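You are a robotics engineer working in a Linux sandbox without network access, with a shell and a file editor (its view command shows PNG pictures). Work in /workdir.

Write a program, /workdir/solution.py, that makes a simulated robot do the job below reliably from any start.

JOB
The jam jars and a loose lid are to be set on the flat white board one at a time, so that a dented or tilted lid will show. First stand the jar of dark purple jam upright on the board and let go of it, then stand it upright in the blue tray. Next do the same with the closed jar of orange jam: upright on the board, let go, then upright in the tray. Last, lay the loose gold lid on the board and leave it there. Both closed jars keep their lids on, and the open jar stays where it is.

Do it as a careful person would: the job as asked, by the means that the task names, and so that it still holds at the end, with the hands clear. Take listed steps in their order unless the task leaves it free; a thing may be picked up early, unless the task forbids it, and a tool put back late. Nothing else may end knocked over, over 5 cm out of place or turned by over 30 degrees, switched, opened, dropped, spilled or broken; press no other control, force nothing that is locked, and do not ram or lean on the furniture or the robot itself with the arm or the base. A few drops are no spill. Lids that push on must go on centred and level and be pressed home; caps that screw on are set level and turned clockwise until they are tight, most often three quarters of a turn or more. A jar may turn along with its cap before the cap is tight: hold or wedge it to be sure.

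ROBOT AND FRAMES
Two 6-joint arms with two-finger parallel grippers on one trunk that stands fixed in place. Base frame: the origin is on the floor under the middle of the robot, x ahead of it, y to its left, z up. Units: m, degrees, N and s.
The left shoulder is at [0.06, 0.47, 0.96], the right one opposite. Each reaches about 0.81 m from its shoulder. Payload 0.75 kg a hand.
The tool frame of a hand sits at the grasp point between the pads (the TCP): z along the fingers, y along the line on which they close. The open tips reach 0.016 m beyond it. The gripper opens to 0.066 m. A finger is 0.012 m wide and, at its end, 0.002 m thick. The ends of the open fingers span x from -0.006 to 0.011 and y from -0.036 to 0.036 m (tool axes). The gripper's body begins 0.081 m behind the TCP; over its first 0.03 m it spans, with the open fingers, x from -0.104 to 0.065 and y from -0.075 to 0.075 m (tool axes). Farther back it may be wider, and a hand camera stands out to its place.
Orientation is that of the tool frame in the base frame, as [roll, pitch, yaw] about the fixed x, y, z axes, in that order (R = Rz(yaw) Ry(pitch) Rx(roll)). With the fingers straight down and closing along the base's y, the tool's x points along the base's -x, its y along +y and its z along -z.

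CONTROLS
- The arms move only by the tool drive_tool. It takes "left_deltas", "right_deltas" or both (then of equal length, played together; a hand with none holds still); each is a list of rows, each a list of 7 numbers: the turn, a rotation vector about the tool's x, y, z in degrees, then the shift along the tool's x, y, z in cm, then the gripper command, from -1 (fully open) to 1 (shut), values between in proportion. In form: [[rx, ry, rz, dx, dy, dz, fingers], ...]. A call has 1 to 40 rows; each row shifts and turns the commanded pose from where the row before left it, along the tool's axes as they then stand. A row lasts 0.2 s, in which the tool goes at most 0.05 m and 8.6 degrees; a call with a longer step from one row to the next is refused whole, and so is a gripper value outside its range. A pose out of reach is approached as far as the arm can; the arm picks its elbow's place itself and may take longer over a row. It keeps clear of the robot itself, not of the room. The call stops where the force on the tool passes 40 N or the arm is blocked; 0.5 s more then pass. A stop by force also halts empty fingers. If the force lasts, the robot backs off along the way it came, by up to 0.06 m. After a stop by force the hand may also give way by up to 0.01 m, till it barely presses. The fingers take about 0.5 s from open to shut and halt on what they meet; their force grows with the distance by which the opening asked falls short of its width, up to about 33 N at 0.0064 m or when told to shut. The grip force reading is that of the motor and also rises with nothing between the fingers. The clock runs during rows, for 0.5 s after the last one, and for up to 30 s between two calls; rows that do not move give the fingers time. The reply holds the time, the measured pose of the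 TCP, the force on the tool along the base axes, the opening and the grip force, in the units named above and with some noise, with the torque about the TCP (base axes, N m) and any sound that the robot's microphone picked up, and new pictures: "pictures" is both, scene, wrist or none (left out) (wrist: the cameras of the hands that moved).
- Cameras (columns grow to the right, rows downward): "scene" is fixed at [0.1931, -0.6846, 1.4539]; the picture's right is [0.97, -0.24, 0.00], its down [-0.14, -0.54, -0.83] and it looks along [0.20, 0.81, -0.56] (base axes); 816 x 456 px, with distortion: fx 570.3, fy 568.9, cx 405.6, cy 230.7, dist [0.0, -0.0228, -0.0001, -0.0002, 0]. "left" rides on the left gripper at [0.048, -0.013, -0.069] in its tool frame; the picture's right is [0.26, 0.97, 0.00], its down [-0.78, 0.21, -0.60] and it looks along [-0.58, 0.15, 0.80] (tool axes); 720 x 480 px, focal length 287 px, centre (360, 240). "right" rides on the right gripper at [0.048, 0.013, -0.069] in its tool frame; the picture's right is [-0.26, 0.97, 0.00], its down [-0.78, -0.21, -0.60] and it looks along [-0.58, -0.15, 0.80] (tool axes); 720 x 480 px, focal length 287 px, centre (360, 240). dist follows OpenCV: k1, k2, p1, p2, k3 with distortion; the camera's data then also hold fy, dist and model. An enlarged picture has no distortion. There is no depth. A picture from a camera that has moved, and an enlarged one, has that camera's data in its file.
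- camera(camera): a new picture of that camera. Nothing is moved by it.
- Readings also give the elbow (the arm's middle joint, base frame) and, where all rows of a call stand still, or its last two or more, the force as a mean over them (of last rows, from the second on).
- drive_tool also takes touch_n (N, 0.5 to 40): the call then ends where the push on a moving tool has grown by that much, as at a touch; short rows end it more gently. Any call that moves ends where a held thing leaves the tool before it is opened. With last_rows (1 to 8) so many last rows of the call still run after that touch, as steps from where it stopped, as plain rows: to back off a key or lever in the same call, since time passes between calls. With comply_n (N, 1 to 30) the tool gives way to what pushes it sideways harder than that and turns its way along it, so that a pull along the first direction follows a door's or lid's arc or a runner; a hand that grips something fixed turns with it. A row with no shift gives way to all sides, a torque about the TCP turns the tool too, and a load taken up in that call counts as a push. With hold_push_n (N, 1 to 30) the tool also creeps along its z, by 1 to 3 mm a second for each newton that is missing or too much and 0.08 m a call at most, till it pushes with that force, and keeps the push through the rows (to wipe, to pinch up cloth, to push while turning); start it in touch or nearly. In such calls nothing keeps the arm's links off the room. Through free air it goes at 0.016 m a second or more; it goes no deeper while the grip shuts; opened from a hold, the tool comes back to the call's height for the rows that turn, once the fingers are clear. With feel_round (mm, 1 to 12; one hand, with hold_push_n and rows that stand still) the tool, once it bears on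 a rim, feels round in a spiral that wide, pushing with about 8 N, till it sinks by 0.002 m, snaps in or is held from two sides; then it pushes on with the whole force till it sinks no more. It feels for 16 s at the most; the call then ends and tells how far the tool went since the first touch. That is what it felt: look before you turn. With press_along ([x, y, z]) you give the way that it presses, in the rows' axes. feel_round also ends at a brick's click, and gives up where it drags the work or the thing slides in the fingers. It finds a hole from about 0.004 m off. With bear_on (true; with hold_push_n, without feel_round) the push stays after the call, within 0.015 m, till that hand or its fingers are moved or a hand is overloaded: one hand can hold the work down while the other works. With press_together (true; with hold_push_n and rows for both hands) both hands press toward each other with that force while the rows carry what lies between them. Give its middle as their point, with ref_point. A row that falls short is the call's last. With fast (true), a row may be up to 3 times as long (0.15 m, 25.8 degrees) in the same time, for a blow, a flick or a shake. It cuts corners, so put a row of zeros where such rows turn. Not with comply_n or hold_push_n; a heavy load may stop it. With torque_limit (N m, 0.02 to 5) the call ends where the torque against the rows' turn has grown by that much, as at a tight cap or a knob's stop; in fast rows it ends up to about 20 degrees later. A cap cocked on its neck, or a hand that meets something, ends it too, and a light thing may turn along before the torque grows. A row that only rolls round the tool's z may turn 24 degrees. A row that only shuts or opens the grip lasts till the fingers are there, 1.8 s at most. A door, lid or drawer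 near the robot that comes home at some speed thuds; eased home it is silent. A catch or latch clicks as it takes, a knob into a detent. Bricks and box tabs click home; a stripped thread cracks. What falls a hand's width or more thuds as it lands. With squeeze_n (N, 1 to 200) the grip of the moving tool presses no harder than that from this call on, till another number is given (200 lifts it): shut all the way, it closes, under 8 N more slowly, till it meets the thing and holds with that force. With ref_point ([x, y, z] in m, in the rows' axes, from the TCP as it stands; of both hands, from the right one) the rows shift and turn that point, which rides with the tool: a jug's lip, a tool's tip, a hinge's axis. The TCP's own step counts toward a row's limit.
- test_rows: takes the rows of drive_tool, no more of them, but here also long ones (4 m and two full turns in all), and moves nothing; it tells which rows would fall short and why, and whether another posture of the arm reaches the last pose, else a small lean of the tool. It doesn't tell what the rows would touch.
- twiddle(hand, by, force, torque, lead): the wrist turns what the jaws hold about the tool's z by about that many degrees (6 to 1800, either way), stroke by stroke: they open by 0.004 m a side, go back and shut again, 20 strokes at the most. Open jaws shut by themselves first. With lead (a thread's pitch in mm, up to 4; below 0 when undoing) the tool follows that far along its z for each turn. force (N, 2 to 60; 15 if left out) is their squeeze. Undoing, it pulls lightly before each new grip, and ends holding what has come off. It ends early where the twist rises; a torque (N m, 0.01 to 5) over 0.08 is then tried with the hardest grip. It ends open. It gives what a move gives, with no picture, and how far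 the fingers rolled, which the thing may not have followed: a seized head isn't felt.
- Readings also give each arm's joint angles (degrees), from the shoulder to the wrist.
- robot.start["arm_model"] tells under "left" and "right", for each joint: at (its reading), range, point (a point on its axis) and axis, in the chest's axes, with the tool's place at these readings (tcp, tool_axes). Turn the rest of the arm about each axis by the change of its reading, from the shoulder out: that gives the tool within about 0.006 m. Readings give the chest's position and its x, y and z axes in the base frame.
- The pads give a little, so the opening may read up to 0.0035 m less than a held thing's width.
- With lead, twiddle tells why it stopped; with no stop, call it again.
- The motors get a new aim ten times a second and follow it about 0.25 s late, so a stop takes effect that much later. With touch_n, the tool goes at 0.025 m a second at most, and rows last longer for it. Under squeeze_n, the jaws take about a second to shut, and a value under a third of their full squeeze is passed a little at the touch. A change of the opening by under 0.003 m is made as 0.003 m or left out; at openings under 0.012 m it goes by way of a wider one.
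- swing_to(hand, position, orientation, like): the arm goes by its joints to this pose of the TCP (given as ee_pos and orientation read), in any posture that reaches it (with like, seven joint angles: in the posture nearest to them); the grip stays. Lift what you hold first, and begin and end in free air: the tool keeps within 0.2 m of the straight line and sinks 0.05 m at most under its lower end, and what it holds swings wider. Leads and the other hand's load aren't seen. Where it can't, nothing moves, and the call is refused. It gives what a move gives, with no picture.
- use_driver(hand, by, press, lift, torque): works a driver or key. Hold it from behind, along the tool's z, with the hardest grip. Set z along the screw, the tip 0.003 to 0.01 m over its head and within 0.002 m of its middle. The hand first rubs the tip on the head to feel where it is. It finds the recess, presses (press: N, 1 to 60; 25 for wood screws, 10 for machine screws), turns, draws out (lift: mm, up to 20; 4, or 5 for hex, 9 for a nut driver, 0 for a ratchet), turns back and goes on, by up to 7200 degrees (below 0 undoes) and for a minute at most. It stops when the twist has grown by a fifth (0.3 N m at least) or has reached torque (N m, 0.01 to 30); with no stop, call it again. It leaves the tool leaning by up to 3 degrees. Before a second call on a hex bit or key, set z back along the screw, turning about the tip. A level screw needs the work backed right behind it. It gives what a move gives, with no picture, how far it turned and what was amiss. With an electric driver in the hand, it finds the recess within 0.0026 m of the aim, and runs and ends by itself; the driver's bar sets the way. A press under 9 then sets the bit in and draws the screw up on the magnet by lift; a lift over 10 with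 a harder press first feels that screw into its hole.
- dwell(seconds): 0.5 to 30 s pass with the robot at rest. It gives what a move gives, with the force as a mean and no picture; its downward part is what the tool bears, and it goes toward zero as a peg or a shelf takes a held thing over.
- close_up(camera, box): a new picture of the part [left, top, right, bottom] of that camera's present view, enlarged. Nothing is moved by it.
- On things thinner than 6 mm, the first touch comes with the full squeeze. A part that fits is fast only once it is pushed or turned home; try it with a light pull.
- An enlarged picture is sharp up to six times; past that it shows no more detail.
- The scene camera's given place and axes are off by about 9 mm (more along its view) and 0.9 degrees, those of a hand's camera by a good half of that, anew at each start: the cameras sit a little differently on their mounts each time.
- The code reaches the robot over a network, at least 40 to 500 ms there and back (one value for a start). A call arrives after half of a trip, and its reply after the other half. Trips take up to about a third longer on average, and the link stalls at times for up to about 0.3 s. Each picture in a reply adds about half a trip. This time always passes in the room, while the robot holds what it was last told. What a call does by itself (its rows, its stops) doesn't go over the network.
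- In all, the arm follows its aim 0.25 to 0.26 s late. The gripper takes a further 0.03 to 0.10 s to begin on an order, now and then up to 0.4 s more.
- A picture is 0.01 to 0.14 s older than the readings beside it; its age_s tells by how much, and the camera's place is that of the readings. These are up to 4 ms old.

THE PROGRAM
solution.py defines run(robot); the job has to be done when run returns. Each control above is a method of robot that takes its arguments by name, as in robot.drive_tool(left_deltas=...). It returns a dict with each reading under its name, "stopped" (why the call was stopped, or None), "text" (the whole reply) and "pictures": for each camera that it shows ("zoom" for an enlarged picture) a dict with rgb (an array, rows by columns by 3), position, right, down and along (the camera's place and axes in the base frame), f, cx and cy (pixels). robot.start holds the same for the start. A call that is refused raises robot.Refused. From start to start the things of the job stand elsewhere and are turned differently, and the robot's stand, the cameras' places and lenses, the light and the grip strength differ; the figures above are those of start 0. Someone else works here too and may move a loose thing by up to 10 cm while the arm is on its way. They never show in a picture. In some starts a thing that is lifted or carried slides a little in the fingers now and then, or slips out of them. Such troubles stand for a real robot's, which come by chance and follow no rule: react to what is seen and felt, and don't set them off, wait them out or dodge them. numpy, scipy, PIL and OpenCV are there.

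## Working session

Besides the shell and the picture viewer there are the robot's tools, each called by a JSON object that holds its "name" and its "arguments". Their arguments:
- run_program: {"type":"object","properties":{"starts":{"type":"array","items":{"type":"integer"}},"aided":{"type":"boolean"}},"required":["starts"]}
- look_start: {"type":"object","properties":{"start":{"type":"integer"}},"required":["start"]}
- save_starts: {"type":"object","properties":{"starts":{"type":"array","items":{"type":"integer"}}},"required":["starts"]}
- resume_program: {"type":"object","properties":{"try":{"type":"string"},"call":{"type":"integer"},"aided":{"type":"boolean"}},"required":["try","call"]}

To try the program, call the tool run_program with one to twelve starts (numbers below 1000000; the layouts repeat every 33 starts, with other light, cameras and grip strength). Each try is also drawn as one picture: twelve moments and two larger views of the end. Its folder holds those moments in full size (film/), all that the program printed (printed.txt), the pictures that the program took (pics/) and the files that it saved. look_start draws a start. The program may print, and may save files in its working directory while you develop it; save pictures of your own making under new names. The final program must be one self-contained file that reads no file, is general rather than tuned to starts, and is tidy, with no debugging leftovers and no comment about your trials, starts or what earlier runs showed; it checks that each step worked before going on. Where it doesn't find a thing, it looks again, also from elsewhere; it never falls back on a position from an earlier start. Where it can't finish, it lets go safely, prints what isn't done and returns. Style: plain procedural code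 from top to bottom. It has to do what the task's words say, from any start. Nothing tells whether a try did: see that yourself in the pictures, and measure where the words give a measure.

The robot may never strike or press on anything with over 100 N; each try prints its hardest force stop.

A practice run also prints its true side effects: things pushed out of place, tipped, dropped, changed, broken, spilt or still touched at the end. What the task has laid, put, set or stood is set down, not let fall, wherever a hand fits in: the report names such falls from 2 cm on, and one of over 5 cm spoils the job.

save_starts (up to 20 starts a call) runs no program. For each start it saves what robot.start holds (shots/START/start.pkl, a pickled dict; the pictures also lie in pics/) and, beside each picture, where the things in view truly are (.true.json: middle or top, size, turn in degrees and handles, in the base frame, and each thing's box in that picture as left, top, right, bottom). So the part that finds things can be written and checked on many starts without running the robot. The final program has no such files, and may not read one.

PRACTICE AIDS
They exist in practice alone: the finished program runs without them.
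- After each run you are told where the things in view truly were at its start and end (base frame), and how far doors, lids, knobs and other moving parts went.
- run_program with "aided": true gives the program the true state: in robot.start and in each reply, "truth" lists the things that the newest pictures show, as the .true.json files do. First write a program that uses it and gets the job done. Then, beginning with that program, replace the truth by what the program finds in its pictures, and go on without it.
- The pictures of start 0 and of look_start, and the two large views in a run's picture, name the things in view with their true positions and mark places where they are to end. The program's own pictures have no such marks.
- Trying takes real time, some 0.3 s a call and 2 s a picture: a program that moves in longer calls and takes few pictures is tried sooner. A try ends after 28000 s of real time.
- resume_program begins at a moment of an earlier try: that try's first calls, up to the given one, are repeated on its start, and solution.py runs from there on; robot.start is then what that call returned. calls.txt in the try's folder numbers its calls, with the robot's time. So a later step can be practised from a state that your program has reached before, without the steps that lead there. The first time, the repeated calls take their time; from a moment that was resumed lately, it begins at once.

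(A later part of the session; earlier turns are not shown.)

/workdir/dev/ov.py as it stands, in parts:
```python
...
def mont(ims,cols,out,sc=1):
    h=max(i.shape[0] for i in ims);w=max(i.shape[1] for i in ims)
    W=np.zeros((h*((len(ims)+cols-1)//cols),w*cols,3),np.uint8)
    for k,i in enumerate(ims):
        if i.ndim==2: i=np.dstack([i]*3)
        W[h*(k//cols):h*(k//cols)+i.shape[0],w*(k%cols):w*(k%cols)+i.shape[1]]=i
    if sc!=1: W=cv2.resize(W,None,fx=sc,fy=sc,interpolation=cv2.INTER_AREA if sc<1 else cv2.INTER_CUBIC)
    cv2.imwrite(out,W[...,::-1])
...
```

{"name": "run_program", "arguments": {"starts": [1,2,3,4,5,7], "aided": true}}

```text
start 1: the program ran to its end; ended at 75 s after 81 calls; force stops 0; side effects: none; picture: runs/003_start1/film.png
truly, at the start (base frame, m): blueberry jam jar middle [0.386, 0.269, 0.891], turned -12.0 degrees; melamine offcut middle [0.353, 0.079, 0.847], turned -76.0 degrees; hardware kit tray middle [0.597, 0.073, 0.859], turned 101.0 degrees; apricot jam jar middle [0.363, -0.105, 0.891], turned 162.0 degrees; lid middle [0.39, -0.22, 0.847], turned 90.0 degrees; lid middle [0.363, -0.105, 0.939], turned 162.0 degrees; lid middle [0.386, 0.269, 0.939], turned -12.0 degrees; apricot jam jar middle [0.54, -0.235, 0.891], turned -93.0 degrees
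truly, at the end (base frame, m): blueberry jam jar middle [0.386, 0.269, 0.891], turned -12.0 degrees; melamine offcut middle [0.353, 0.079, 0.847], turned -76.0 degrees; hardware kit tray middle [0.597, 0.073, 0.859], turned 101.0 degrees; apricot jam jar middle [0.363, -0.105, 0.891], turned 162.0 degrees; lid middle [0.39, -0.22, 0.847], turned 90.0 degrees; lid middle [0.386, 0.269, 0.939], turned -12.0 degrees; lid middle [0.363, -0.105, 0.939], turned 162.0 degrees; fan heater heat dial middle [0.53, 0.585, 1.073], turned to 0.0 degrees (shut 0.0, open 120.0); apricot jam jar middle [0.54, -0.235, 0.891], turned -93.0 degrees
truly, parts that move: fan heater heat dial turns from 0 (shut) to 120 (open) degrees: 0 at the start, 0 to 0 on the way, 0 at the end; cutlery unit top drawer slides from 0 (shut) to 400 (open) mm: 0 at the start, 0 to 0 on the way, 0 at the end; vanity unit right door turns from 0 (shut) to 100 (open) degrees: 0 at the start, 0 to 0 on the way, 0 at the end
[9.1, 17.5, -0.4] gap 0.066 0.0 None
B2 right t 51.8 want [0.3247 0.0261 0.99  ] err mm [-0.2 -1.8 -1.9] rot [ 0.1 -0.2 -0.1] F [8.9, 16.9, 1.5] gap 0.066 0.0 None
up right t 53.3 want [0.3245 0.0243 1.06  ] err mm [-1.4 -3.  -4.2] rot [ 0.1  0.1 -0.1] F [0.4, 1.9, -8.2] gap 0.066 0.1 None
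over right t 55.1 want [ 0.3247 -0.1512  1.06  ] err mm [0.5 0.8 7.9] rot [ 1.1 -0.4  0.3] F [8.9, 12.0, 5.0] gap 0.066 0.1 None
O1 right t 56.2 want [ 0.3119 -0.1666  1.019 ] err mm [ 1.6 -2.6  1.5] rot [ 0.2 -0.2 -0.2] F [10.1, 9.8, 2.1] gap 0.066 0.1 None
O1 right t 57.1 want [ 0.3119 -0.1666  1.019 ] err mm [-1.  -1.1  1.5] rot [ 0.2 -0.2  0.1] F [2.3, 1.4, -1.2] gap 0.066 0.1 None
O2 right t 58.4 want [ 0.3311 -0.1435  0.969 ] err mm [-1.9  0.1  8.8] rot [ 0.3 -0.4  0.2] F [-4.1, -5.2, 2.8] gap 0.066 0.1 None
O2 right t 59.3 want [ 0.3311 -0.1435  0.969 ] err mm [1.4 1.9 2.6] rot [ 0.5 -0.3 -0. ] F [0.1, 0.8, 7.0] gap 0.066 0.1 None
O3 right t 60.4 want [ 0.3566 -0.1127  0.974 ] err mm [-2.7 -2.5 -4.9] rot [-0.3  0.3 -0. ] F [-9.1, -9.0, -1.9] gap 0.066 0.2 None
O3 right t 61.2 want [ 0.3566 -0.1127  0.974 ] err mm [ 1.2  1.1 -0.9] rot [-0.1  0.1 -0. ] F [-9.2, -9.6, -2.3] gap 0.066 0.0 None
over right t 63.0 want [ 0.3247 -0.1512  1.08  ] err mm [  5.1   3.4 -13.1] rot [-1.4  1.2 -0.2] F [1.1, 1.4, -7.8] gap 0.066 0.0 None
up right t 63.8 want [ 0.3298 -0.1478  1.06  ] err mm [0.5 0.5 7.4] rot [ 0.4 -0.2  0.1] F [9.1, 9.8, 5.6] gap 0.066 0.1 None
over right t 65.3 want [ 0.3422 -0.2562  1.06  ] err mm [-2.1  2.  -0.6] rot [ 0.8 -0.3 -0. ] F [8.7, 7.3, 0.4] gap 0.066 0.0 None
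L1 right t 66.5 want [ 0.3501 -0.2502  0.955 ] err mm [ 0.1 -2.  10.8] rot [ 0.9 -1.2  0.2] F [0.2, 0.9, 7.1] gap 0.066 0.0 None
L1 right t 67.4 want [ 0.3501 -0.2502  0.955 ] err mm [ 0.8 -1.9 -4.2] rot [-0.3  0.3 -0.4] F [-2.3, -3.7, 3.3] gap 0.066 0.1 None
L2 right t 68.9 want [ 0.3741 -0.2321  0.89  ] err mm [-0.6 -0.1 -1.8] rot [-0.2  0.3  0.1] F [-4.7, -3.1, 4.7] gap 0.066 0.1 None
L2 right t 69.9 want [ 0.3741 -0.2321  0.89  ] err mm [-0.1  0.3 -1.5] rot [-0.1  0.3  0.2] F [2.7, 2.1, 2.3] gap 0.066 0.0 None
over right t 72.2 want [ 0.3422 -0.2562  1.08  ] err mm [ 2.1 -0.7 -7.7] rot [-0.7  0.8 -0.1] F [2.4, 0.9, -7.9] gap 0.066 0.1 None
park right t 73.7 want [ 0.26 -0.3   1.17] err mm [-6.8 -5.4  6.4] rot [ 1.1 -1.7  0.2] F [-5.7, -5.3, -11.1] gap 0.066 0.1 None
park right t 74.5 want [ 0.26 -0.3   1.17] err mm [-2.   0.3  0.6] rot [0.  0.  0.1] F [-7.2, -6.4, -12.0] gap 0.066 0.0 None

start 2: the program ran to its end; ended at 81 s after 81 calls; force stops 0; side effects: none; picture: runs/003_start2/film.png
truly, at the start (base frame, m): blueberry jam jar middle [0.44, 0.231, 0.891], turned 73.0 degrees; melamine offcut middle [0.445, 0.1, 0.847], turned -175.0 degrees; hardware kit tray middle [0.673, 0.052, 0.859], turned -9.0 degrees; apricot jam jar middle [0.43, -0.086, 0.891], turned 95.0 degrees; lid middle [0.44, -0.22, 0.847], turned 90.0 degrees; lid middle [0.43, -0.086, 0.939], turned 94.0 degrees; fan heater middle [0.58, 0.65, 0.965], turned -90.0 degrees; fan heater heat dial middle [0.58, 0.585, 1.073], turned to 0.0 degrees (shut 0.0, open 120.0); apricot jam jar middle [0.557, -0.225, 0.891], turned 146.0 degrees; lid middle [0.44, 0.231, 0.939], turned 73.0 degrees
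truly, at the end (base frame, m): blueberry jam jar middle [0.44, 0.231, 0.891], turned 73.0 degrees; melamine offcut middle [0.445, 0.1, 0.847], turned -175.0 degrees; hardware kit tray middle [0.673, 0.052, 0.859], turned -9.0 degrees; apricot jam jar middle [0.43, -0.086, 0.891], turned 95.0 degrees; lid middle [0.44, -0.22, 0.847], turned 90.0 degrees; lid middle [0.44, 0.231, 0.939], turned 73.0 degrees; lid middle [0.43, -0.086, 0.939], turned 94.0 degrees; fan heater heat dial middle [0.58, 0.585, 1.073], turned to 0.0 degrees (shut 0.0, open 120.0); apricot jam jar middle [0.557, -0.225, 0.891], turned 146.0 degrees
truly, parts that move: fan heater heat dial turns from 0 (shut) to 120 (open) degrees: 0 at the start, 0 to 0 on the way, 0 at the end; cutlery unit top drawer slides from 0 (shut) to 400 (open) mm: 0 at the start, 0 to 0 on the way, 0 at the end; vanity unit right door turns from 0 (shut) to 100 (open) degrees: 0 at the start, 0 to 0 on the way, 0 at the end
t t 55.9 want [0.4114 0.0503 0.99  ] err mm [-0.  -1.8  1.1] rot [ 0.3  0.  -0.3] F [13.6, 18.5, 0.3] gap 0.0659 0.0 None
up right t 57.5 want [0.4114 0.0485 1.06  ] err mm [-2.  -2.9 -7.4] rot [-0.5  0.3 -0.1] F [-1.8, -2.5, -8.4] gap 0.0659 0.1 None
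over right t 59.3 want [ 0.3884 -0.1292  1.06  ] err mm [ 0.4  2.4 12.1] rot [ 1.5 -0.5  0.4] F [10.8, 12.8, 5.3] gap 0.0659 0.1 None
O1 right t 60.4 want [ 0.3745 -0.1436  1.019 ] err mm [ 0.5 -2.1 -0.7] rot [ 0.2 -0.3 -0.2] F [12.7, 11.5, 2.6] gap 0.0659 0.1 None
O1 right t 61.3 want [ 0.3745 -0.1436  1.019 ] err mm [-1.8 -2.5 -2.6] rot [-0.2  0.2 -0.2] F [-2.1, -1.9, -8.3] gap 0.0659 0.2 None
O2 right t 62.7 want [ 0.3953 -0.122   0.969 ] err mm [-2.1 -0.7 11.6] rot [ 0.5 -0.4  0.2] F [-10.7, -10.7, -1.5] gap 0.0659 0.1 None
O2 right t 63.8 want [ 0.3953 -0.122   0.969 ] err mm [1.8 2.2 3.4] rot [ 0.6 -0.4  0.1] F [-2.8, -4.9, 4.0] gap 0.0659 0.0 None
O3 right t 65.0 want [ 0.4231 -0.0932  0.974 ] err mm [-1.5 -3.  -3.7] rot [-0.2 -0.2 -0. ] F [-10.9, -11.9, -3.0] gap 0.0659 0.0 None
O3 right t 65.9 want [ 0.4231 -0.0932  0.974 ] err mm [1.8 1.3 0.1] rot [-0.1 -0.1 -0. ] F [-12.8, -12.4, -3.0] gap 0.0659 0.1 None
over right t 67.9 want [ 0.3884 -0.1292  1.08  ] err mm [  2.3   2.  -16.3] rot [-1.4  1.4 -0.1] F [0.3, -1.0, -10.2] gap 0.0659 0.0 None
up right t 68.8 want [ 0.3907 -0.1272  1.06  ] err mm [0.2 0.6 5.6] rot [ 0.3 -0.1 -0.1] F [5.1, 6.4, -1.2] gap 0.0659 0.1 None
over right t 70.5 want [ 0.3899 -0.253   1.06  ] err mm [1.2 4.5 3. ] rot [ 1.  -0.4  0.4] F [13.0, 8.6, 4.2] gap 0.0659 0.0 None
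L1 right t 71.8 want [ 0.3982 -0.2475  0.955 ] err mm [-0.1 -2.  12.7] rot [ 0.9 -1.2 -0.2] F [2.6, 1.1, 6.3] gap 0.0659 0.1 None
L1 right t 72.7 want [ 0.3982 -0.2475  0.955 ] err mm [ 0.3 -1.5 -1.7] rot [ 0.   0.1 -0.2] F [1.6, -0.7, 5.7] gap 0.0659 0.1 None
L2 right t 74.0 want [ 0.4233 -0.231   0.89  ] err mm [-4.8 -3.7 -4.6] rot [-0.6  0.9 -0.2] F [-9.6, -7.1, 0.6] gap 0.0659 0.0 None
L2 right t 75.0 want [ 0.4233 -0.231   0.89  ] err mm [ 1.1  0.5 -0.6] rot [-0.2 -0.1  0.5] F [-12.4, -7.6, -1.7] gap 0.0659 0.1 None
over right t 77.3 want [ 0.3899 -0.253   1.08  ] err mm [  1.5   2.3 -13. ] rot [-0.9  1.3 -0.1] F [1.3, -1.4, -9.3] gap 0.0659 0.1 None
park right t 79.0 want [ 0.26 -0.3   1.17] err mm [-1.  -0.1  0.7] rot [ 0.3 -1.1  0.2] F [1.1, -1.3, -9.4] gap 0.0659 0.1 None
park right t 79.9 want [ 0.26 -0.3   1.17] err mm [-3.5 -1.6  3.7] rot [ 0.3 -0.5  0.1] F [-4.6, -1.7, -12.6] gap 0.0659 0.1 None

start 3: the program ran to its end; ended at 74 s after 81 calls; force stops 0; side effects: none; picture: runs/003_start3/film.png
truly, at the start (base frame, m): blueberry jam jar middle [0.383, 0.274, 0.891], turned -110.0 degrees; melamine offcut middle [0.35, 0.087, 0.847], turned 62.0 degrees; hardware kit tray middle [0.64, 0.091, 0.859], turned -19.0 degrees; apricot jam jar middle [0.364, -0.06, 0.891], turned -14.0 degrees; lid middle [0.39, -0.22, 0.847], turned 90.0 degrees; lid middle [0.383, 0.274, 0.939], turned -110.0 degrees; lid middle [0.364, -0.06, 0.939], turned -14.0 degrees; apricot jam jar middle [0.484, -0.205, 0.891], turned -77.0 degrees; fan heater middle [0.53, 0.65, 0.965], turned -90.0 degrees
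truly, at the end (base frame, m): blueberry jam jar middle [0.383, 0.274, 0.891], turned -110.0 degrees; melamine offcut middle [0.35, 0.087, 0.847], turned 62.0 degrees; hardware kit tray middle [0.64, 0.091, 0.859], turned -19.0 degrees; apricot jam jar middle [0.364, -0.06, 0.891], turned -14.0 degrees; lid middle [0.39, -0.22, 0.847], turned 90.0 degrees; lid middle [0.383, 0.274, 0.939], turned -110.0 degrees; lid middle [0.364, -0.06, 0.939], turned -14.0 degrees; apricot jam jar middle [0.484, -0.205, 0.891], turned -77.0 degrees
truly, parts that move: fan heater heat dial turns from 0 (shut) to 120 (open) degrees: 0 at the start, 0 to 0 on the way, 0 at the end; cutlery unit top drawer slides from 0 (shut) to 400 (open) mm: 0 at the start, 0 to 0 on the way, 0 at the end; vanity unit right door turns from 0 (shut) to 100 (open) degrees: 0 at the start, 0 to 0 on the way, 0 at the end
ne
B2 right t 50.9 want [0.3223 0.0338 0.99  ] err mm [-0.6  0.2  0. ] rot [ 0.4 -0.2  0.2] F [8.2, 19.1, 1.4] gap 0.0659 0.0 None
up right t 52.4 want [0.3217 0.034  1.06  ] err mm [-0.7 -3.1 -6.5] rot [-0.4  0.2 -0.1] F [-0.6, -0.4, -9.8] gap 0.0659 0.0 None
over right t 54.2 want [ 0.3283 -0.1082  1.06  ] err mm [ 0.7  2.2 11. ] rot [ 1.  -0.1  0. ] F [8.3, 13.4, 6.0] gap 0.0659 0.0 None
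O1 right t 55.3 want [ 0.3164 -0.1243  1.019 ] err mm [ 1.5 -0.5  0.8] rot [ 0.1 -0.3 -0.2] F [10.1, 12.2, 3.0] gap 0.0659 0.0 None
O1 right t 56.1 want [ 0.3164 -0.1243  1.019 ] err mm [ 0.4 -0.7 -0.4] rot [ 0.4  0.  -0.4] F [8.9, 12.0, 1.0] gap 0.0659 0.1 None
O2 right t 57.4 want [ 0.3342 -0.1002  0.969 ] err mm [-3.2 -4.4  8.5] rot [ 0.4 -0.4 -0. ] F [-4.0, -7.1, 1.4] gap 0.0659 0.0 None
O2 right t 58.2 want [ 0.3342 -0.1002  0.969 ] err mm [-1.3  0.1 -2.5] rot [-0.2  0.1  0.5] F [-10.1, -11.8, -0.3] gap 0.0659 0.0 None
O3 right t 59.5 want [ 0.358 -0.068  0.974] err mm [ 0.3 -0.3  0.2] rot [ 0.4 -0.2 -0.1] F [-7.9, -13.6, -2.3] gap 0.0659 0.1 None
O3 right t 60.4 want [ 0.358 -0.068  0.974] err mm [1.5 0.1 0.7] rot [-0.3 -0.1 -0.1] F [-8.7, -13.0, -4.0] gap 0.0659 0.1 None
over right t 62.1 want [ 0.3283 -0.1082  1.08  ] err mm [  0.2   3.  -14.5] rot [-1.3  0.9  0.3] F [-1.8, -0.7, -9.3] gap 0.0659 0.1 None
up right t 63.0 want [ 0.3285 -0.1052  1.06  ] err mm [1.4 0.7 8.1] rot [ 0.7 -0.1 -0. ] F [7.4, 11.1, 5.0] gap 0.0659 0.0 None
over right t 64.8 want [ 0.3422 -0.2562  1.06  ] err mm [1.4 2.9 0.4] rot [ 1.  -0.4 -0.1] F [10.4, 9.7, 4.3] gap 0.0659 0.0 None
L1 right t 66.1 want [ 0.3501 -0.2502  0.955 ] err mm [-0.2 -3.9 10.5] rot [ 0.5 -0.9 -0.2] F [1.9, 0.8, 7.5] gap 0.0659 0.1 None
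L1 right t 66.9 want [ 0.3501 -0.2502  0.955 ] err mm [ 0.9 -0.1 -1.1] rot [ 0.2 -0.2  0.1] F [2.2, 0.9, 9.0] gap 0.0659 0.2 None
L2 right t 68.2 want [ 0.3741 -0.2321  0.89  ] err mm [-4.5 -3.1 -3. ] rot [-0.6  0.8 -0. ] F [-4.7, -4.3, 3.5] gap 0.0659 0.0 None
L2 right t 69.0 want [ 0.3741 -0.2321  0.89  ] err mm [-2.5 -0.  -3.2] rot [-0.2  0.5 -0. ] F [-11.4, -7.1, 0.8] gap 0.0659 0.0 None
over right t 71.3 want [ 0.3422 -0.2562  1.08  ] err mm [  1.2   1.5 -12.1] rot [-0.5  0.7  0.2] F [-0.3, 0.2, -9.4] gap 0.0659 0.0 None
park right t 72.8 want [ 0.26 -0.3   1.17] err mm [-2.1 -3.2  7.8] rot [ 1.2 -1.6  0.1] F [-7.1, -8.3, -13.9] gap 0.0659 0.1 None
park right t 73.7 want [ 0.26 -0.3   1.17] err mm [-1.4 -0.1  2.6] rot [-0.  -0.1 -0.1] F [-3.5, -5.1, -5.9] gap 0.0659 0.1 None

start 4: the program ran to its end; ended at 74 s after 81 calls; force stops 0; side effects: none; picture: runs/003_start4/film.png
truly, at the start (base frame, m): blueberry jam jar middle [0.413, 0.298, 0.891], turned 180.0 degrees; melamine offcut middle [0.343, 0.142, 0.847], turned -82.0 degrees; hardware kit tray middle [0.674, 0.215, 0.859], turned 176.0 degrees; apricot jam jar middle [0.494, -0.03, 0.891], turned 170.0 degrees; lid middle [0.39, -0.12, 0.847], turned 90.0 degrees; lid middle [0.413, 0.298, 0.939], turned 180.0 degrees; lid middle [0.494, -0.03, 0.939], turned 170.0 degrees; apricot jam jar middle [0.529, -0.145, 0.891], turned -68.0 degrees; fan heater heat dial middle [0.53, 0.685, 1.073], turned to 0.0 degrees (shut 0.0, open 120.0)
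truly, at the end (base frame, m): blueberry jam jar middle [0.413, 0.298, 0.891], turned 180.0 degrees; melamine offcut middle [0.343, 0.142, 0.847], turned -82.0 degrees; hardware kit tray middle [0.674, 0.215, 0.859], turned 176.0 degrees; apricot jam jar middle [0.494, -0.03, 0.891], turned 170.0 degrees; lid middle [0.39, -0.12, 0.847], turned 90.0 degrees; lid middle [0.413, 0.298, 0.939], turned 180.0 degrees; cleaning sponge middle [0.46, -0.47, 0.856]; apricot jam jar middle [0.529, -0.145, 0.891], turned -68.0 degrees; lid middle [0.494, -0.03, 0.939], turned 170.0 degrees; fan heater heat dial middle [0.53, 0.685, 1.073], turned to 0.0 degrees (shut 0.0, open 120.0)
truly, parts that move: fan heater heat dial turns from 0 (shut) to 120 (open) degrees: 0 at the start, 0 to 0 on the way, 0 at the end; cutlery unit top drawer slides from 0 (shut) to 400 (open) mm: 0 at the start, 0 to 0 on the way, 0 at the end; vanity unit right door turns from 0 (shut) to 100 (open) degrees: 0 at the start, 0 to 0 on the way, 0 at the end
.1 None
B2 right t 51.2 want [0.3178 0.0875 0.99  ] err mm [ 0.5 -0.1 -0.7] rot [ 0.4 -0.1 -0. ] F [8.8, 21.5, 0.2] gap 0.0659 0.1 None
up right t 52.7 want [0.3183 0.0874 1.06  ] err mm [ 0.3 -0.1 -2.9] rot [0.  0.1 0.1] F [1.9, 0.9, -7.7] gap 0.0659 0.2 None
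over right t 54.7 want [ 0.4519 -0.0727  1.06  ] err mm [ 2.9 -2.2  5.9] rot [1.2 0.2 0.1] F [13.5, 14.9, 3.3] gap 0.0659 0.0 None
O1 right t 55.8 want [ 0.4378 -0.087   1.019 ] err mm [-0.3  0.2  1.1] rot [-0.   0.2 -0.5] F [15.0, 13.2, 1.8] gap 0.0659 0.0 None
O1 right t 56.6 want [ 0.4378 -0.087   1.019 ] err mm [-1.2  0.3  0.4] rot [-0.   0.1 -0.1] F [13.2, 13.9, 1.2] gap 0.0659 0.0 None
O2 right t 57.8 want [ 0.4589 -0.0656  0.969 ] err mm [-4.7 -3.1 18.6] rot [ 1.  -1.   0.5] F [-10.6, -11.5, -1.1] gap 0.0659 0.0 None
O2 right t 58.7 want [ 0.4589 -0.0656  0.969 ] err mm [ 1.  -1.   1.2] rot [ 0.  -0.6 -0.2] F [-11.1, -12.2, -1.1] gap 0.0659 0.1 None
O3 right t 59.9 want [ 0.487  -0.0371  0.974 ] err mm [-0.8  1.8 -2.1] rot [0.3 0.  0.1] F [-13.2, -13.0, -1.9] gap 0.0659 0.0 None
O3 right t 60.8 want [ 0.487  -0.0371  0.974 ] err mm [ 1.2  1.3 -0.9] rot [0.  0.2 0.1] F [-14.3, -12.9, -2.4] gap 0.0659 0.0 None
over right t 62.4 want [ 0.4519 -0.0727  1.08  ] err mm [  2.9   2.2 -19.7] rot [-1.4  1.  -0.4] F [4.8, 4.3, -4.7] gap 0.0659 0.0 None
up right t 63.2 want [ 0.4548 -0.0705  1.06  ] err mm [-0.4 -0.4  0.4] rot [-0.1  0.1 -0. ] F [5.0, 4.5, -3.8] gap 0.0659 0.2 None
over right t 64.9 want [ 0.3488 -0.1637  1.06  ] err mm [ 3.3 -0.7  6. ] rot [ 0.8 -0.9 -0. ] F [11.1, 10.4, 3.4] gap 0.0659 0.0 None
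L1 right t 66.2 want [ 0.3557 -0.1564  0.955 ] err mm [-2.5  0.7 14.5] rot [ 1.2 -1.   0.1] F [0.4, 0.2, 5.7] gap 0.0659 0.1 None
L1 right t 67.0 want [ 0.3557 -0.1564  0.955 ] err mm [-0.3  1.  -1.1] rot [-0.1  0.1  0. ] F [-0.2, 0.1, 6.3] gap 0.0659 0.1 None
L2 right t 68.3 want [ 0.3763 -0.1346  0.89  ] err mm [-4.3 -3.6 -3.1] rot [-0.7  0.5  0.2] F [-8.4, -8.6, 2.2] gap 0.0659 0.0 None
L2 right t 69.1 want [ 0.3763 -0.1346  0.89  ] err mm [ 0.3  0.8 -0.9] rot [0.1 0.1 0.3] F [-9.8, -9.9, 1.3] gap 0.0659 0.1 None
over right t 71.4 want [ 0.3488 -0.1637  1.08  ] err mm [  1.7   0.4 -15.2] rot [-1.2  1.1 -0.3] F [1.2, 2.0, -7.3] gap 0.0659 0.1 None
park right t 73.0 want [ 0.26 -0.3   1.17] err mm [2.4 2.2 2.3] rot [ 0.8 -0.8  0.5] F [2.1, 2.6, -6.8] gap 0.0659 0.0 None
park right t 73.8 want [ 0.26 -0.3   1.17] err mm [-0.6 -1.6  3.3] rot [ 0.1 -0.  -0.4] F [3.2, 2.2, -3.4] gap 0.0659 0.1 None

start 5: the program ran to its end; ended at 68 s after 81 calls; force stops 0; side effects: none; picture: runs/003_start5/film.png
truly, at the start (base frame, m): blueberry jam jar middle [0.299, 0.086, 0.891], turned 0.0 degrees; melamine offcut middle [0.298, -0.029, 0.847], turned 175.0 degrees; hardware kit tray middle [0.551, -0.003, 0.859], turned -135.0 degrees; apricot jam jar middle [0.31, -0.145, 0.891], turned 20.0 degrees; lid middle [0.34, -0.27, 0.847], turned 90.0 degrees; lid middle [0.299, 0.086, 0.939], turned 0.0 degrees; lid middle [0.31, -0.145, 0.939], turned 20.0 degrees; apricot jam jar middle [0.46, -0.294, 0.891], turned 134.0 degrees
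truly, at the end (base frame, m): blueberry jam jar middle [0.299, 0.086, 0.891], turned 0.0 degrees; melamine offcut middle [0.298, -0.029, 0.847], turned 175.0 degrees; hardware kit tray middle [0.551, -0.003, 0.859], turned -135.0 degrees; apricot jam jar middle [0.31, -0.145, 0.891], turned 20.0 degrees; lid middle [0.34, -0.27, 0.847], turned 90.0 degrees; lid middle [0.31, -0.145, 0.939], turned 20.0 degrees; fan heater heat dial middle [0.48, 0.535, 1.073], turned to 0.0 degrees (shut 0.0, open 120.0); apricot jam jar middle [0.46, -0.294, 0.891], turned 134.0 degrees; lid middle [0.299, 0.086, 0.939], turned 0.0 degrees; fan heater middle [0.48, 0.6, 0.965], turned -90.0 degrees
truly, parts that move: fan heater heat dial turns from 0 (shut) to 120 (open) degrees: 0 at the start, 0 to 0 on the way, 0 at the end; vanity unit right door turns from 0 (shut) to 100 (open) degrees: 0 at the start, 0 to 0 on the way, 0 at the end
5.9, -0.6] gap 0.066 0.1 None
B2 right t 46.9 want [ 0.2695 -0.0818  0.99  ] err mm [-0.5 -0.3 -0.9] rot [ 0.3 -0.   0.2] F [7.3, 15.2, 0.1] gap 0.066 0.1 None
up right t 48.4 want [ 0.269  -0.0821  1.06  ] err mm [-0.7 -2.6 -6.5] rot [-0.4  0.2  0. ] F [0.8, 0.7, -10.5] gap 0.066 0.1 None
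over right t 49.8 want [ 0.2734 -0.1926  1.06  ] err mm [1.3 3.1 9.9] rot [ 1.4 -0.7  0.2] F [7.1, 11.6, 4.0] gap 0.066 0.0 None
O1 right t 50.8 want [ 0.2612 -0.2084  1.019 ] err mm [-0.3 -2.2  0.5] rot [-0.3  0.2 -0.2] F [7.4, 11.3, 3.6] gap 0.066 0.1 None
O1 right t 51.5 want [ 0.2612 -0.2084  1.019 ] err mm [ 0.2 -1.3  0.5] rot [ 0.1 -0.3 -0.3] F [8.6, 7.9, 5.1] gap 0.066 0.0 None
O2 right t 52.6 want [ 0.2795 -0.1846  0.969 ] err mm [-1.   0.1  8.1] rot [ 0.8 -0.8  0.3] F [-0.5, 1.5, 6.9] gap 0.066 0.1 None
O2 right t 53.4 want [ 0.2795 -0.1846  0.969 ] err mm [-0.2  0.5 -0.6] rot [0.2 0.1 0.1] F [-2.2, 0.6, 4.3] gap 0.066 0.1 None
O3 right t 54.5 want [ 0.3039 -0.1529  0.974 ] err mm [-2.7 -3.1 -6.6] rot [-0.5  0.5 -0. ] F [-9.5, -8.9, -3.2] gap 0.066 0.0 None
O3 right t 55.3 want [ 0.3039 -0.1529  0.974 ] err mm [ 1.8 -0.8 -0.8] rot [-0.4  0.2 -0.5] F [-7.2, -7.8, -0.6] gap 0.066 0.1 None
over right t 56.8 want [ 0.2734 -0.1926  1.08  ] err mm [  2.3   2.6 -10.7] rot [-0.9  0.7 -0.1] F [2.8, 1.0, -8.6] gap 0.066 0.0 None
up right t 57.6 want [ 0.2757 -0.19    1.06  ] err mm [0.6 1.  9. ] rot [ 0.6 -0.5  0. ] F [6.5, 8.6, 5.5] gap 0.066 0.0 None
over right t 59.2 want [ 0.2912 -0.3049  1.06  ] err mm [ 0.6  0.7 -1.3] rot [0.7 0.1 0.6] F [9.1, 7.3, 3.6] gap 0.066 0.0 None
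L1 right t 60.3 want [ 0.2993 -0.2991  0.955 ] err mm [-0.2 -2.   8.9] rot [ 0.4 -0.8 -0.5] F [1.8, -2.1, 8.1] gap 0.066 0.0 None
L1 right t 61.3 want [ 0.2993 -0.2991  0.955 ] err mm [ 0.2  0.3 -0.8] rot [ 0.2 -0.2 -0. ] F [0.6, 0.6, 8.9] gap 0.066 0.1 None
L2 right t 62.4 want [ 0.3237 -0.2816  0.89  ] err mm [-1.4  0.3  1.4] rot [ 0.1 -0.1  0.3] F [1.2, 0.3, 7.1] gap 0.066 0.0 None
L2 right t 63.1 want [ 0.3237 -0.2816  0.89  ] err mm [-1.1  0.6 -2.7] rot [-0.1  0.2  0.3] F [-4.3, -0.3, 4.7] gap 0.066 0.1 None
over right t 65.2 want [ 0.2912 -0.3049  1.08  ] err mm [  3.5   0.9 -13.5] rot [-1.3  1.7 -0.2] F [1.4, 2.3, -9.0] gap 0.066 0.1 None
park right t 66.6 want [ 0.26 -0.3   1.17] err mm [-3.7 -5.   8.4] rot [ 0.9 -1.8 -0. ] F [-6.6, -7.4, -11.9] gap 0.066 0.0 None
park right t 67.4 want [ 0.26 -0.3   1.17] err mm [-0.6  0.   2. ] rot [-0.2  0.1  0.1] F [-5.4, -4.4, -5.8] gap 0.066 0.0 None

start 7: the program ran to its end; ended at 83 s after 81 calls; force stops 0; side effects: none; picture: runs/003_start7/film.png
truly, at the start (base frame, m): blueberry jam jar middle [0.443, 0.268, 0.891], turned -70.0 degrees; melamine offcut middle [0.339, 0.14, 0.847], turned -160.0 degrees; hardware kit tray middle [0.631, 0.197, 0.859], turned -172.0 degrees; apricot jam jar middle [0.478, -0.075, 0.891], turned 176.0 degrees; lid middle [0.39, -0.12, 0.847], turned 90.0 degrees; lid middle [0.478, -0.075, 0.939], turned 176.0 degrees; lid middle [0.443, 0.268, 0.939], turned -71.0 degrees; apricot jam jar middle [0.619, -0.156, 0.891], turned -29.0 degrees
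truly, at the end (base frame, m): blueberry jam jar middle [0.443, 0.268, 0.891], turned -70.0 degrees; melamine offcut middle [0.339, 0.14, 0.847], turned -160.0 degrees; hardware kit tray middle [0.631, 0.197, 0.859], turned -172.0 degrees; apricot jam jar middle [0.478, -0.075, 0.891], turned 176.0 degrees; lid middle [0.39, -0.12, 0.847], turned 90.0 degrees; lid middle [0.443, 0.268, 0.939], turned -71.0 degrees; lid middle [0.478, -0.075, 0.939], turned 176.0 degrees; cleaning sponge middle [0.46, -0.47, 0.856]; fan heater heat dial middle [0.53, 0.685, 1.073], turned to 0.0 degrees (shut 0.0, open 120.0)
truly, parts that move: fan heater heat dial turns from 0 (shut) to 120 (open) degrees: 0 at the start, 0 to 0 on the way, 0 at the end; cutlery unit top drawer slides from 0 (shut) to 400 (open) mm: 0 at the start, 0 to 0 on the way, 0 at the end; vanity unit right door turns from 0 (shut) to 100 (open) degrees: 0 at the start, 0 to 0 on the way, 0 at the end
ne
B2 right t 56.8 want [0.314  0.0854 0.99  ] err mm [-0.2 -0.1 -0.5] rot [-0.1  0.2  0.2] F [7.8, 18.3, -0.9] gap 0.0659 0.0 None
up right t 58.5 want [0.3138 0.0853 1.06  ] err mm [-1.5 -1.5 -6.8] rot [-0.4  0.2 -0.1] F [1.2, 1.6, -8.2] gap 0.0659 0.1 None
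over right t 60.8 want [ 0.4344 -0.1162  1.06  ] err mm [1.6 1.3 7.9] rot [ 1.7  0.1 -0.1] F [13.8, 14.1, 4.1] gap 0.0659 0.1 None
O1 right t 62.0 want [ 0.4199 -0.1299  1.019 ] err mm [ 1.5 -3.   1.5] rot [ 0.   0.2 -0.3] F [13.7, 10.7, 1.5] gap 0.0659 0.0 None
O1 right t 62.9 want [ 0.4199 -0.1299  1.019 ] err mm [-0.7 -1.3  0.6] rot [ 0.1  0.1 -0.2] F [10.0, 7.3, 2.0] gap 0.0659 0.0 None
O2 right t 64.4 want [ 0.4417 -0.1093  0.969 ] err mm [-4.7 -2.1 12.5] rot [ 0.6 -0.8 -0.1] F [-10.7, -11.5, -1.1] gap 0.0659 0.1 None
O2 right t 65.3 want [ 0.4417 -0.1093  0.969 ] err mm [-1.9  1.4 -0.1] rot [ 0.1 -0.4  0.5] F [-13.0, -9.4, 0.1] gap 0.0659 0.1 None
O3 right t 66.8 want [ 0.4707 -0.0819  0.974 ] err mm [ 1.9  2.  -0.3] rot [ 0.2 -0.2  0.1] F [-13.0, -12.2, -2.8] gap 0.0659 0.0 None
O3 right t 67.7 want [ 0.4707 -0.0819  0.974 ] err mm [2.7 1.6 0. ] rot [-0.  -0.  -0.2] F [-3.4, -3.0, 0.2] gap 0.0659 0.2 None
over right t 69.6 want [ 0.4344 -0.1162  1.08  ] err mm [  2.6  -0.2 -19.8] rot [-1.3  1.6 -0.1] F [0.4, 1.7, -9.3] gap 0.0659 0.1 None
up right t 70.6 want [ 0.437  -0.1164  1.06  ] err mm [-0.5 -0.2  0.6] rot [-0.1  0.1 -0.1] F [0.0, 1.1, -8.6] gap 0.0659 0.2 None
over right t 72.1 want [ 0.3488 -0.1637  1.06  ] err mm [4.2 0.9 7.6] rot [ 0.7 -1.  -0.2] F [11.9, 12.4, 4.2] gap 0.0659 0.1 None
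L1 right t 73.4 want [ 0.3557 -0.1564  0.955 ] err mm [-1.9 -1.1 16.4] rot [ 1.  -1.   0.1] F [1.7, 1.1, 7.0] gap 0.0659 0.0 None
L1 right t 74.4 want [ 0.3557 -0.1564  0.955 ] err mm [-0.8 -0.2 -1.6] rot [ 0.  -0.1  0.1] F [2.7, 0.4, 6.1] gap 0.0659 0.1 None
L2 right t 75.8 want [ 0.3763 -0.1346  0.89  ] err mm [-4.6 -4.5 -7.2] rot [-0.7  0.7 -0.1] F [-8.9, -10.8, 0.9] gap 0.0659 0.0 None
L2 right t 76.9 want [ 0.3763 -0.1346  0.89  ] err mm [ 1.   1.6 -1. ] rot [-0.  -0.  -0.2] F [-6.7, -9.1, 1.5] gap 0.0659 0.1 None
over right t 79.4 want [ 0.3488 -0.1637  1.08  ] err mm [  2.3   3.4 -15.1] rot [-1.   1.1 -0. ] F [0.0, 2.1, -8.2] gap 0.0659 0.1 None
park right t 81.1 want [ 0.26 -0.3   1.17] err mm [ 0.9 -1.1  2.1] rot [ 0.6 -0.5  0.8] F [0.9, 1.9, -7.3] gap 0.0659 0.0 None
park right t 82.1 want [ 0.26 -0.3   1.17] err mm [-0.8 -2.2  3.5] rot [ 0.4 -0.1 -0.5] F [0.1, -1.2, -9.1] gap 0.0659 0.0 None
```

```bash
cd /workdir
cat > dev/t.py <<'E'
import sys; sys.path.insert(0,'dev')
from ov import *
log=pickle.load(open('runs/003_start3/log.pkl','rb'))
ims=[]
for tag,r in log:
    if tag=='pic' and r['hand']!='scene':
        im=r['pic']['rgb'].copy(); cv2.putText(im,r['hand']+r['tag'],(10,460),0,1,(0,255,0),2); ims.append(im)
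print(len(ims))
mont(ims[:24],4,'m0.png',0.6)
E
python3 dev/t.py
```

```text
23
```

View /workdir/m0.png

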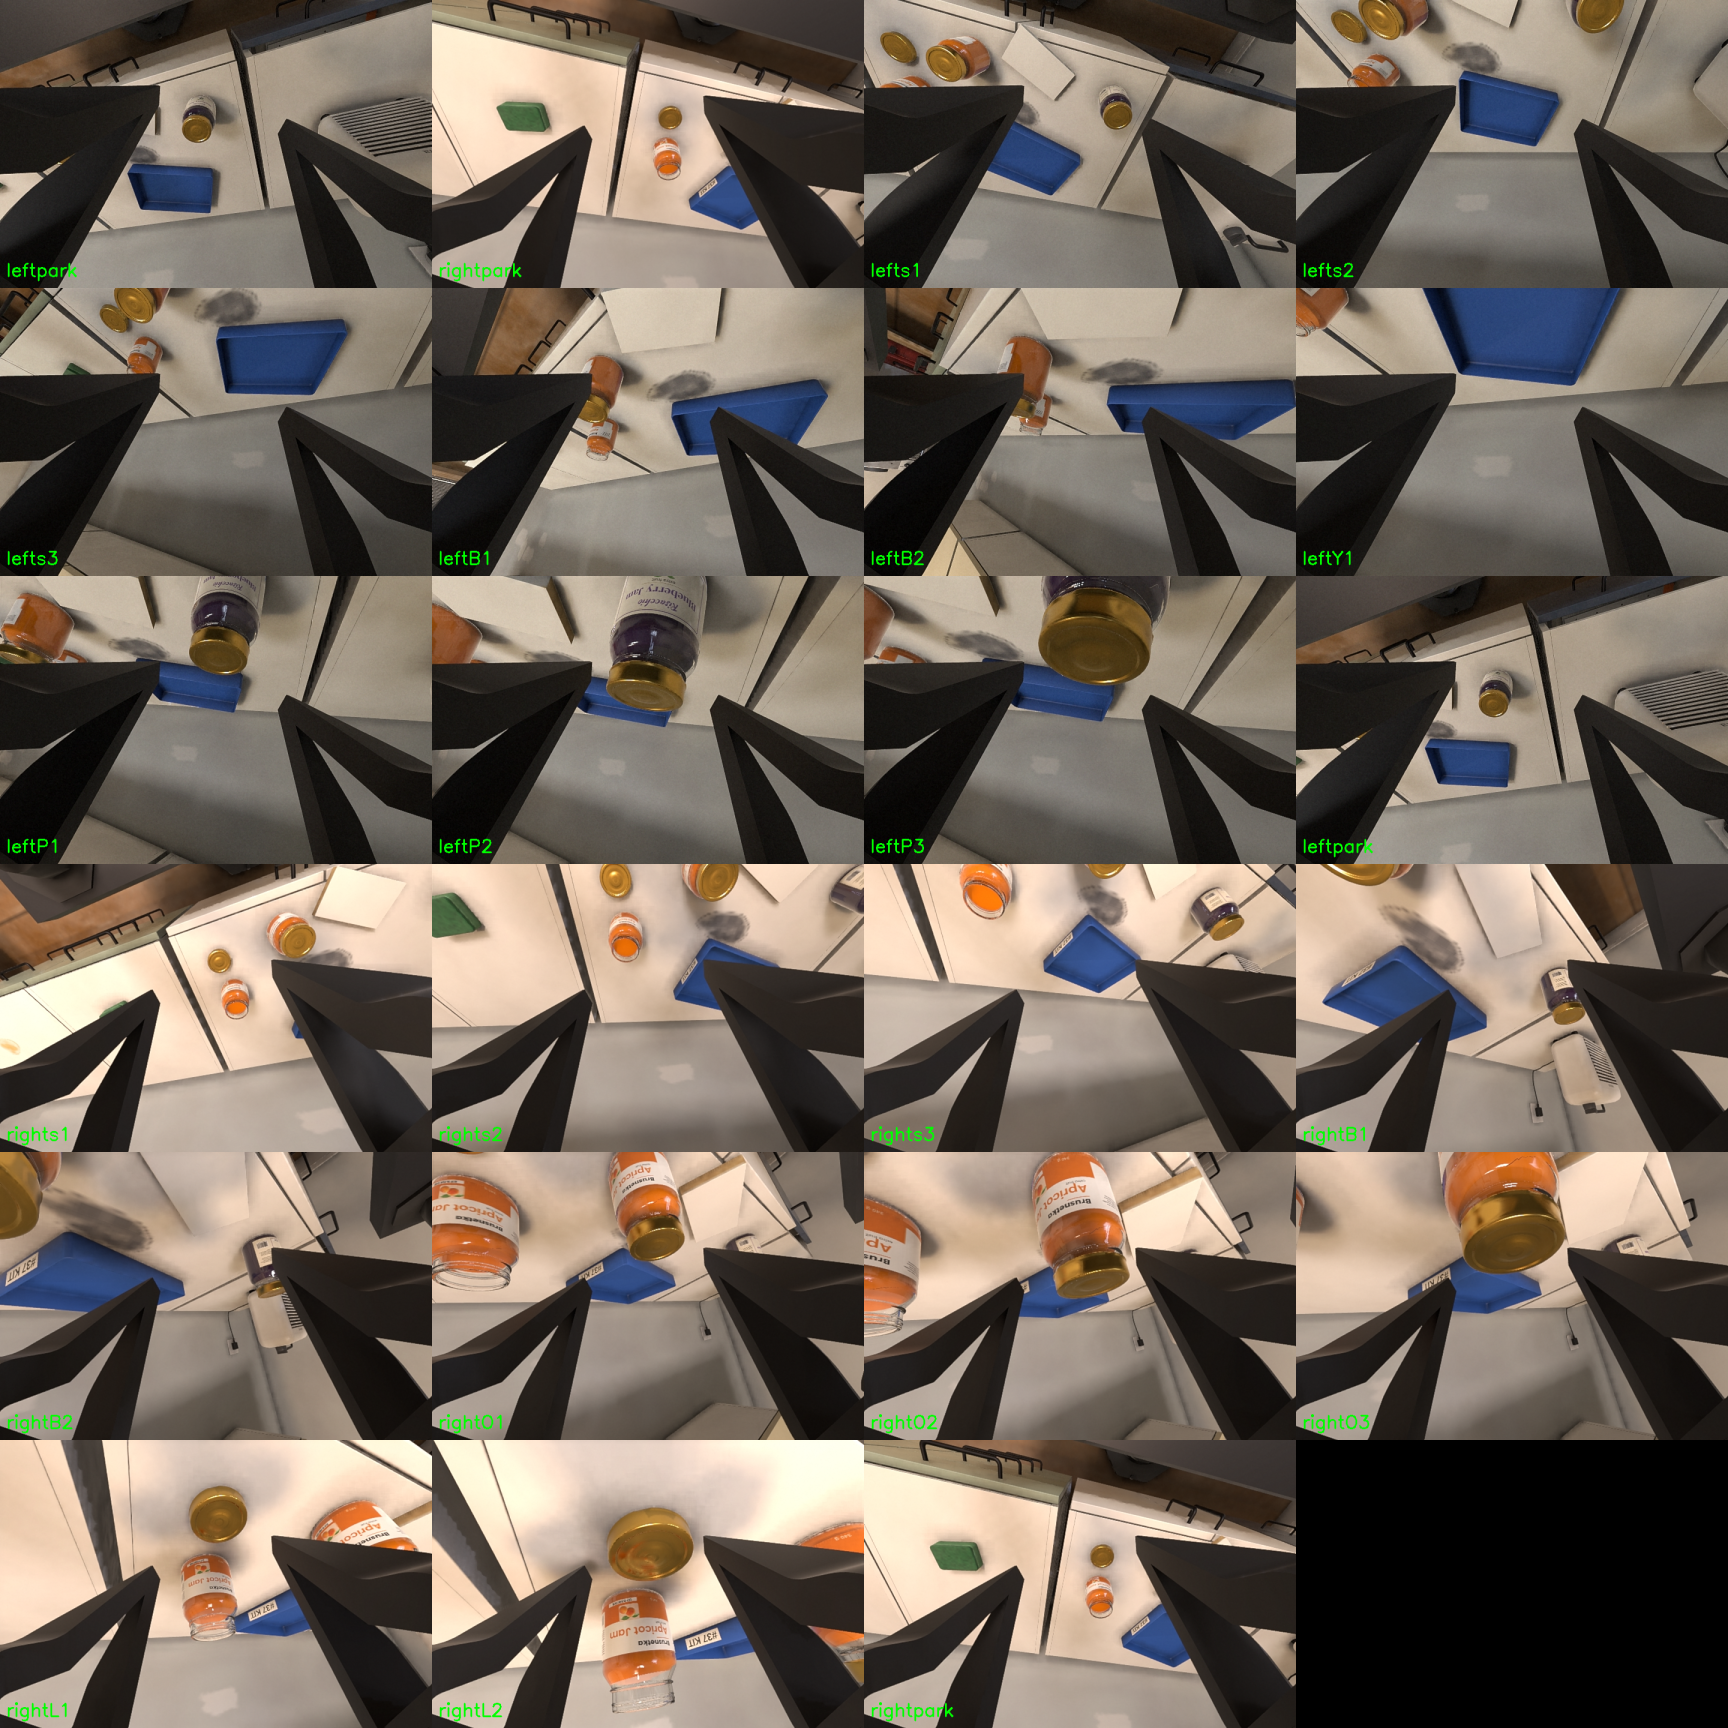

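```bash
cd /workdir; cat >> dev/ov.py <<'E'
import glob
def pics(run='003',starts=None):
    for f in sorted(glob.glob(f'/workdir/runs/{run}_start*/log.pkl')):
        s=int(f.split('start')[1].split('/')[0])
        if starts and s not in starts: continue
        log=pickle.load(open(f,'rb'))
        for tag,r in log:
            if tag=='pic' and r['hand']!='scene':
                r['start']=s; r['T']=log[0][1]['truth']; yield r
E
cat > dev/t.py <<'E'
import sys; sys.path.insert(0,'dev')
from ov import *
ims=[]
def white(rgb):
    f=rgb.reshape(-1,3)[::7].astype(np.float32); g=f.mean(1); mx=f.max(1); mn=f.min(1)
    ok=(mx<250)&(mn>0.55*mx); ok&=g>np.percentile(g[ok],50)
    return np.median(f[ok],0)
for r in pics():
    if (r['tag'],r['start']) in(('O3',1),('O2',2),('O3',3),('L2',4),('P3',5),('O2',7),('L2',7),('s1',5)) and (r['tag']!='s1' or r['hand']=='right'):
        rgb=r['pic']['rgb']; w=white(rgb); print(r['start'],r['tag'],w)
        f=cv2.GaussianBlur(rgb.astype(np.float32),(0,0),0.8)/w
        R,G,B=f[...,0],f[...,1],f[...,2]
        hue=np.degrees(np.arctan2(np.sqrt(3)*(G-B),2*R-G-B)); sat=1-f.min(2)/(f.max(2)+0.03)
        hv=cv2.applyColorMap(np.clip((hue-10)/50*255,0,255).astype(np.uint8),cv2.COLORMAP_JET)[...,::-1]*(sat>0.3)[...,None]
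        sv=cv2.applyColorMap(np.clip(sat*255,0,255).astype(np.uint8),cv2.COLORMAP_JET)[...,::-1]
        ims+=[x[:260,200:520] for x in(rgb,hv.astype(np.uint8),sv)]
mont(ims,6,'m0.png',0.9)
E
python3 dev/t.py
```

```text
1 O3 [149. 131. 104.]
2 O2 [167. 143. 116.]
3 O3 [191. 165. 149.]
4 L2 [202. 174. 141.]
5 P3 [172. 151. 127.]
5 s1 [202. 177. 150.]
7 O2 [190. 163. 134.]
7 L2 [193. 168. 142.]
```

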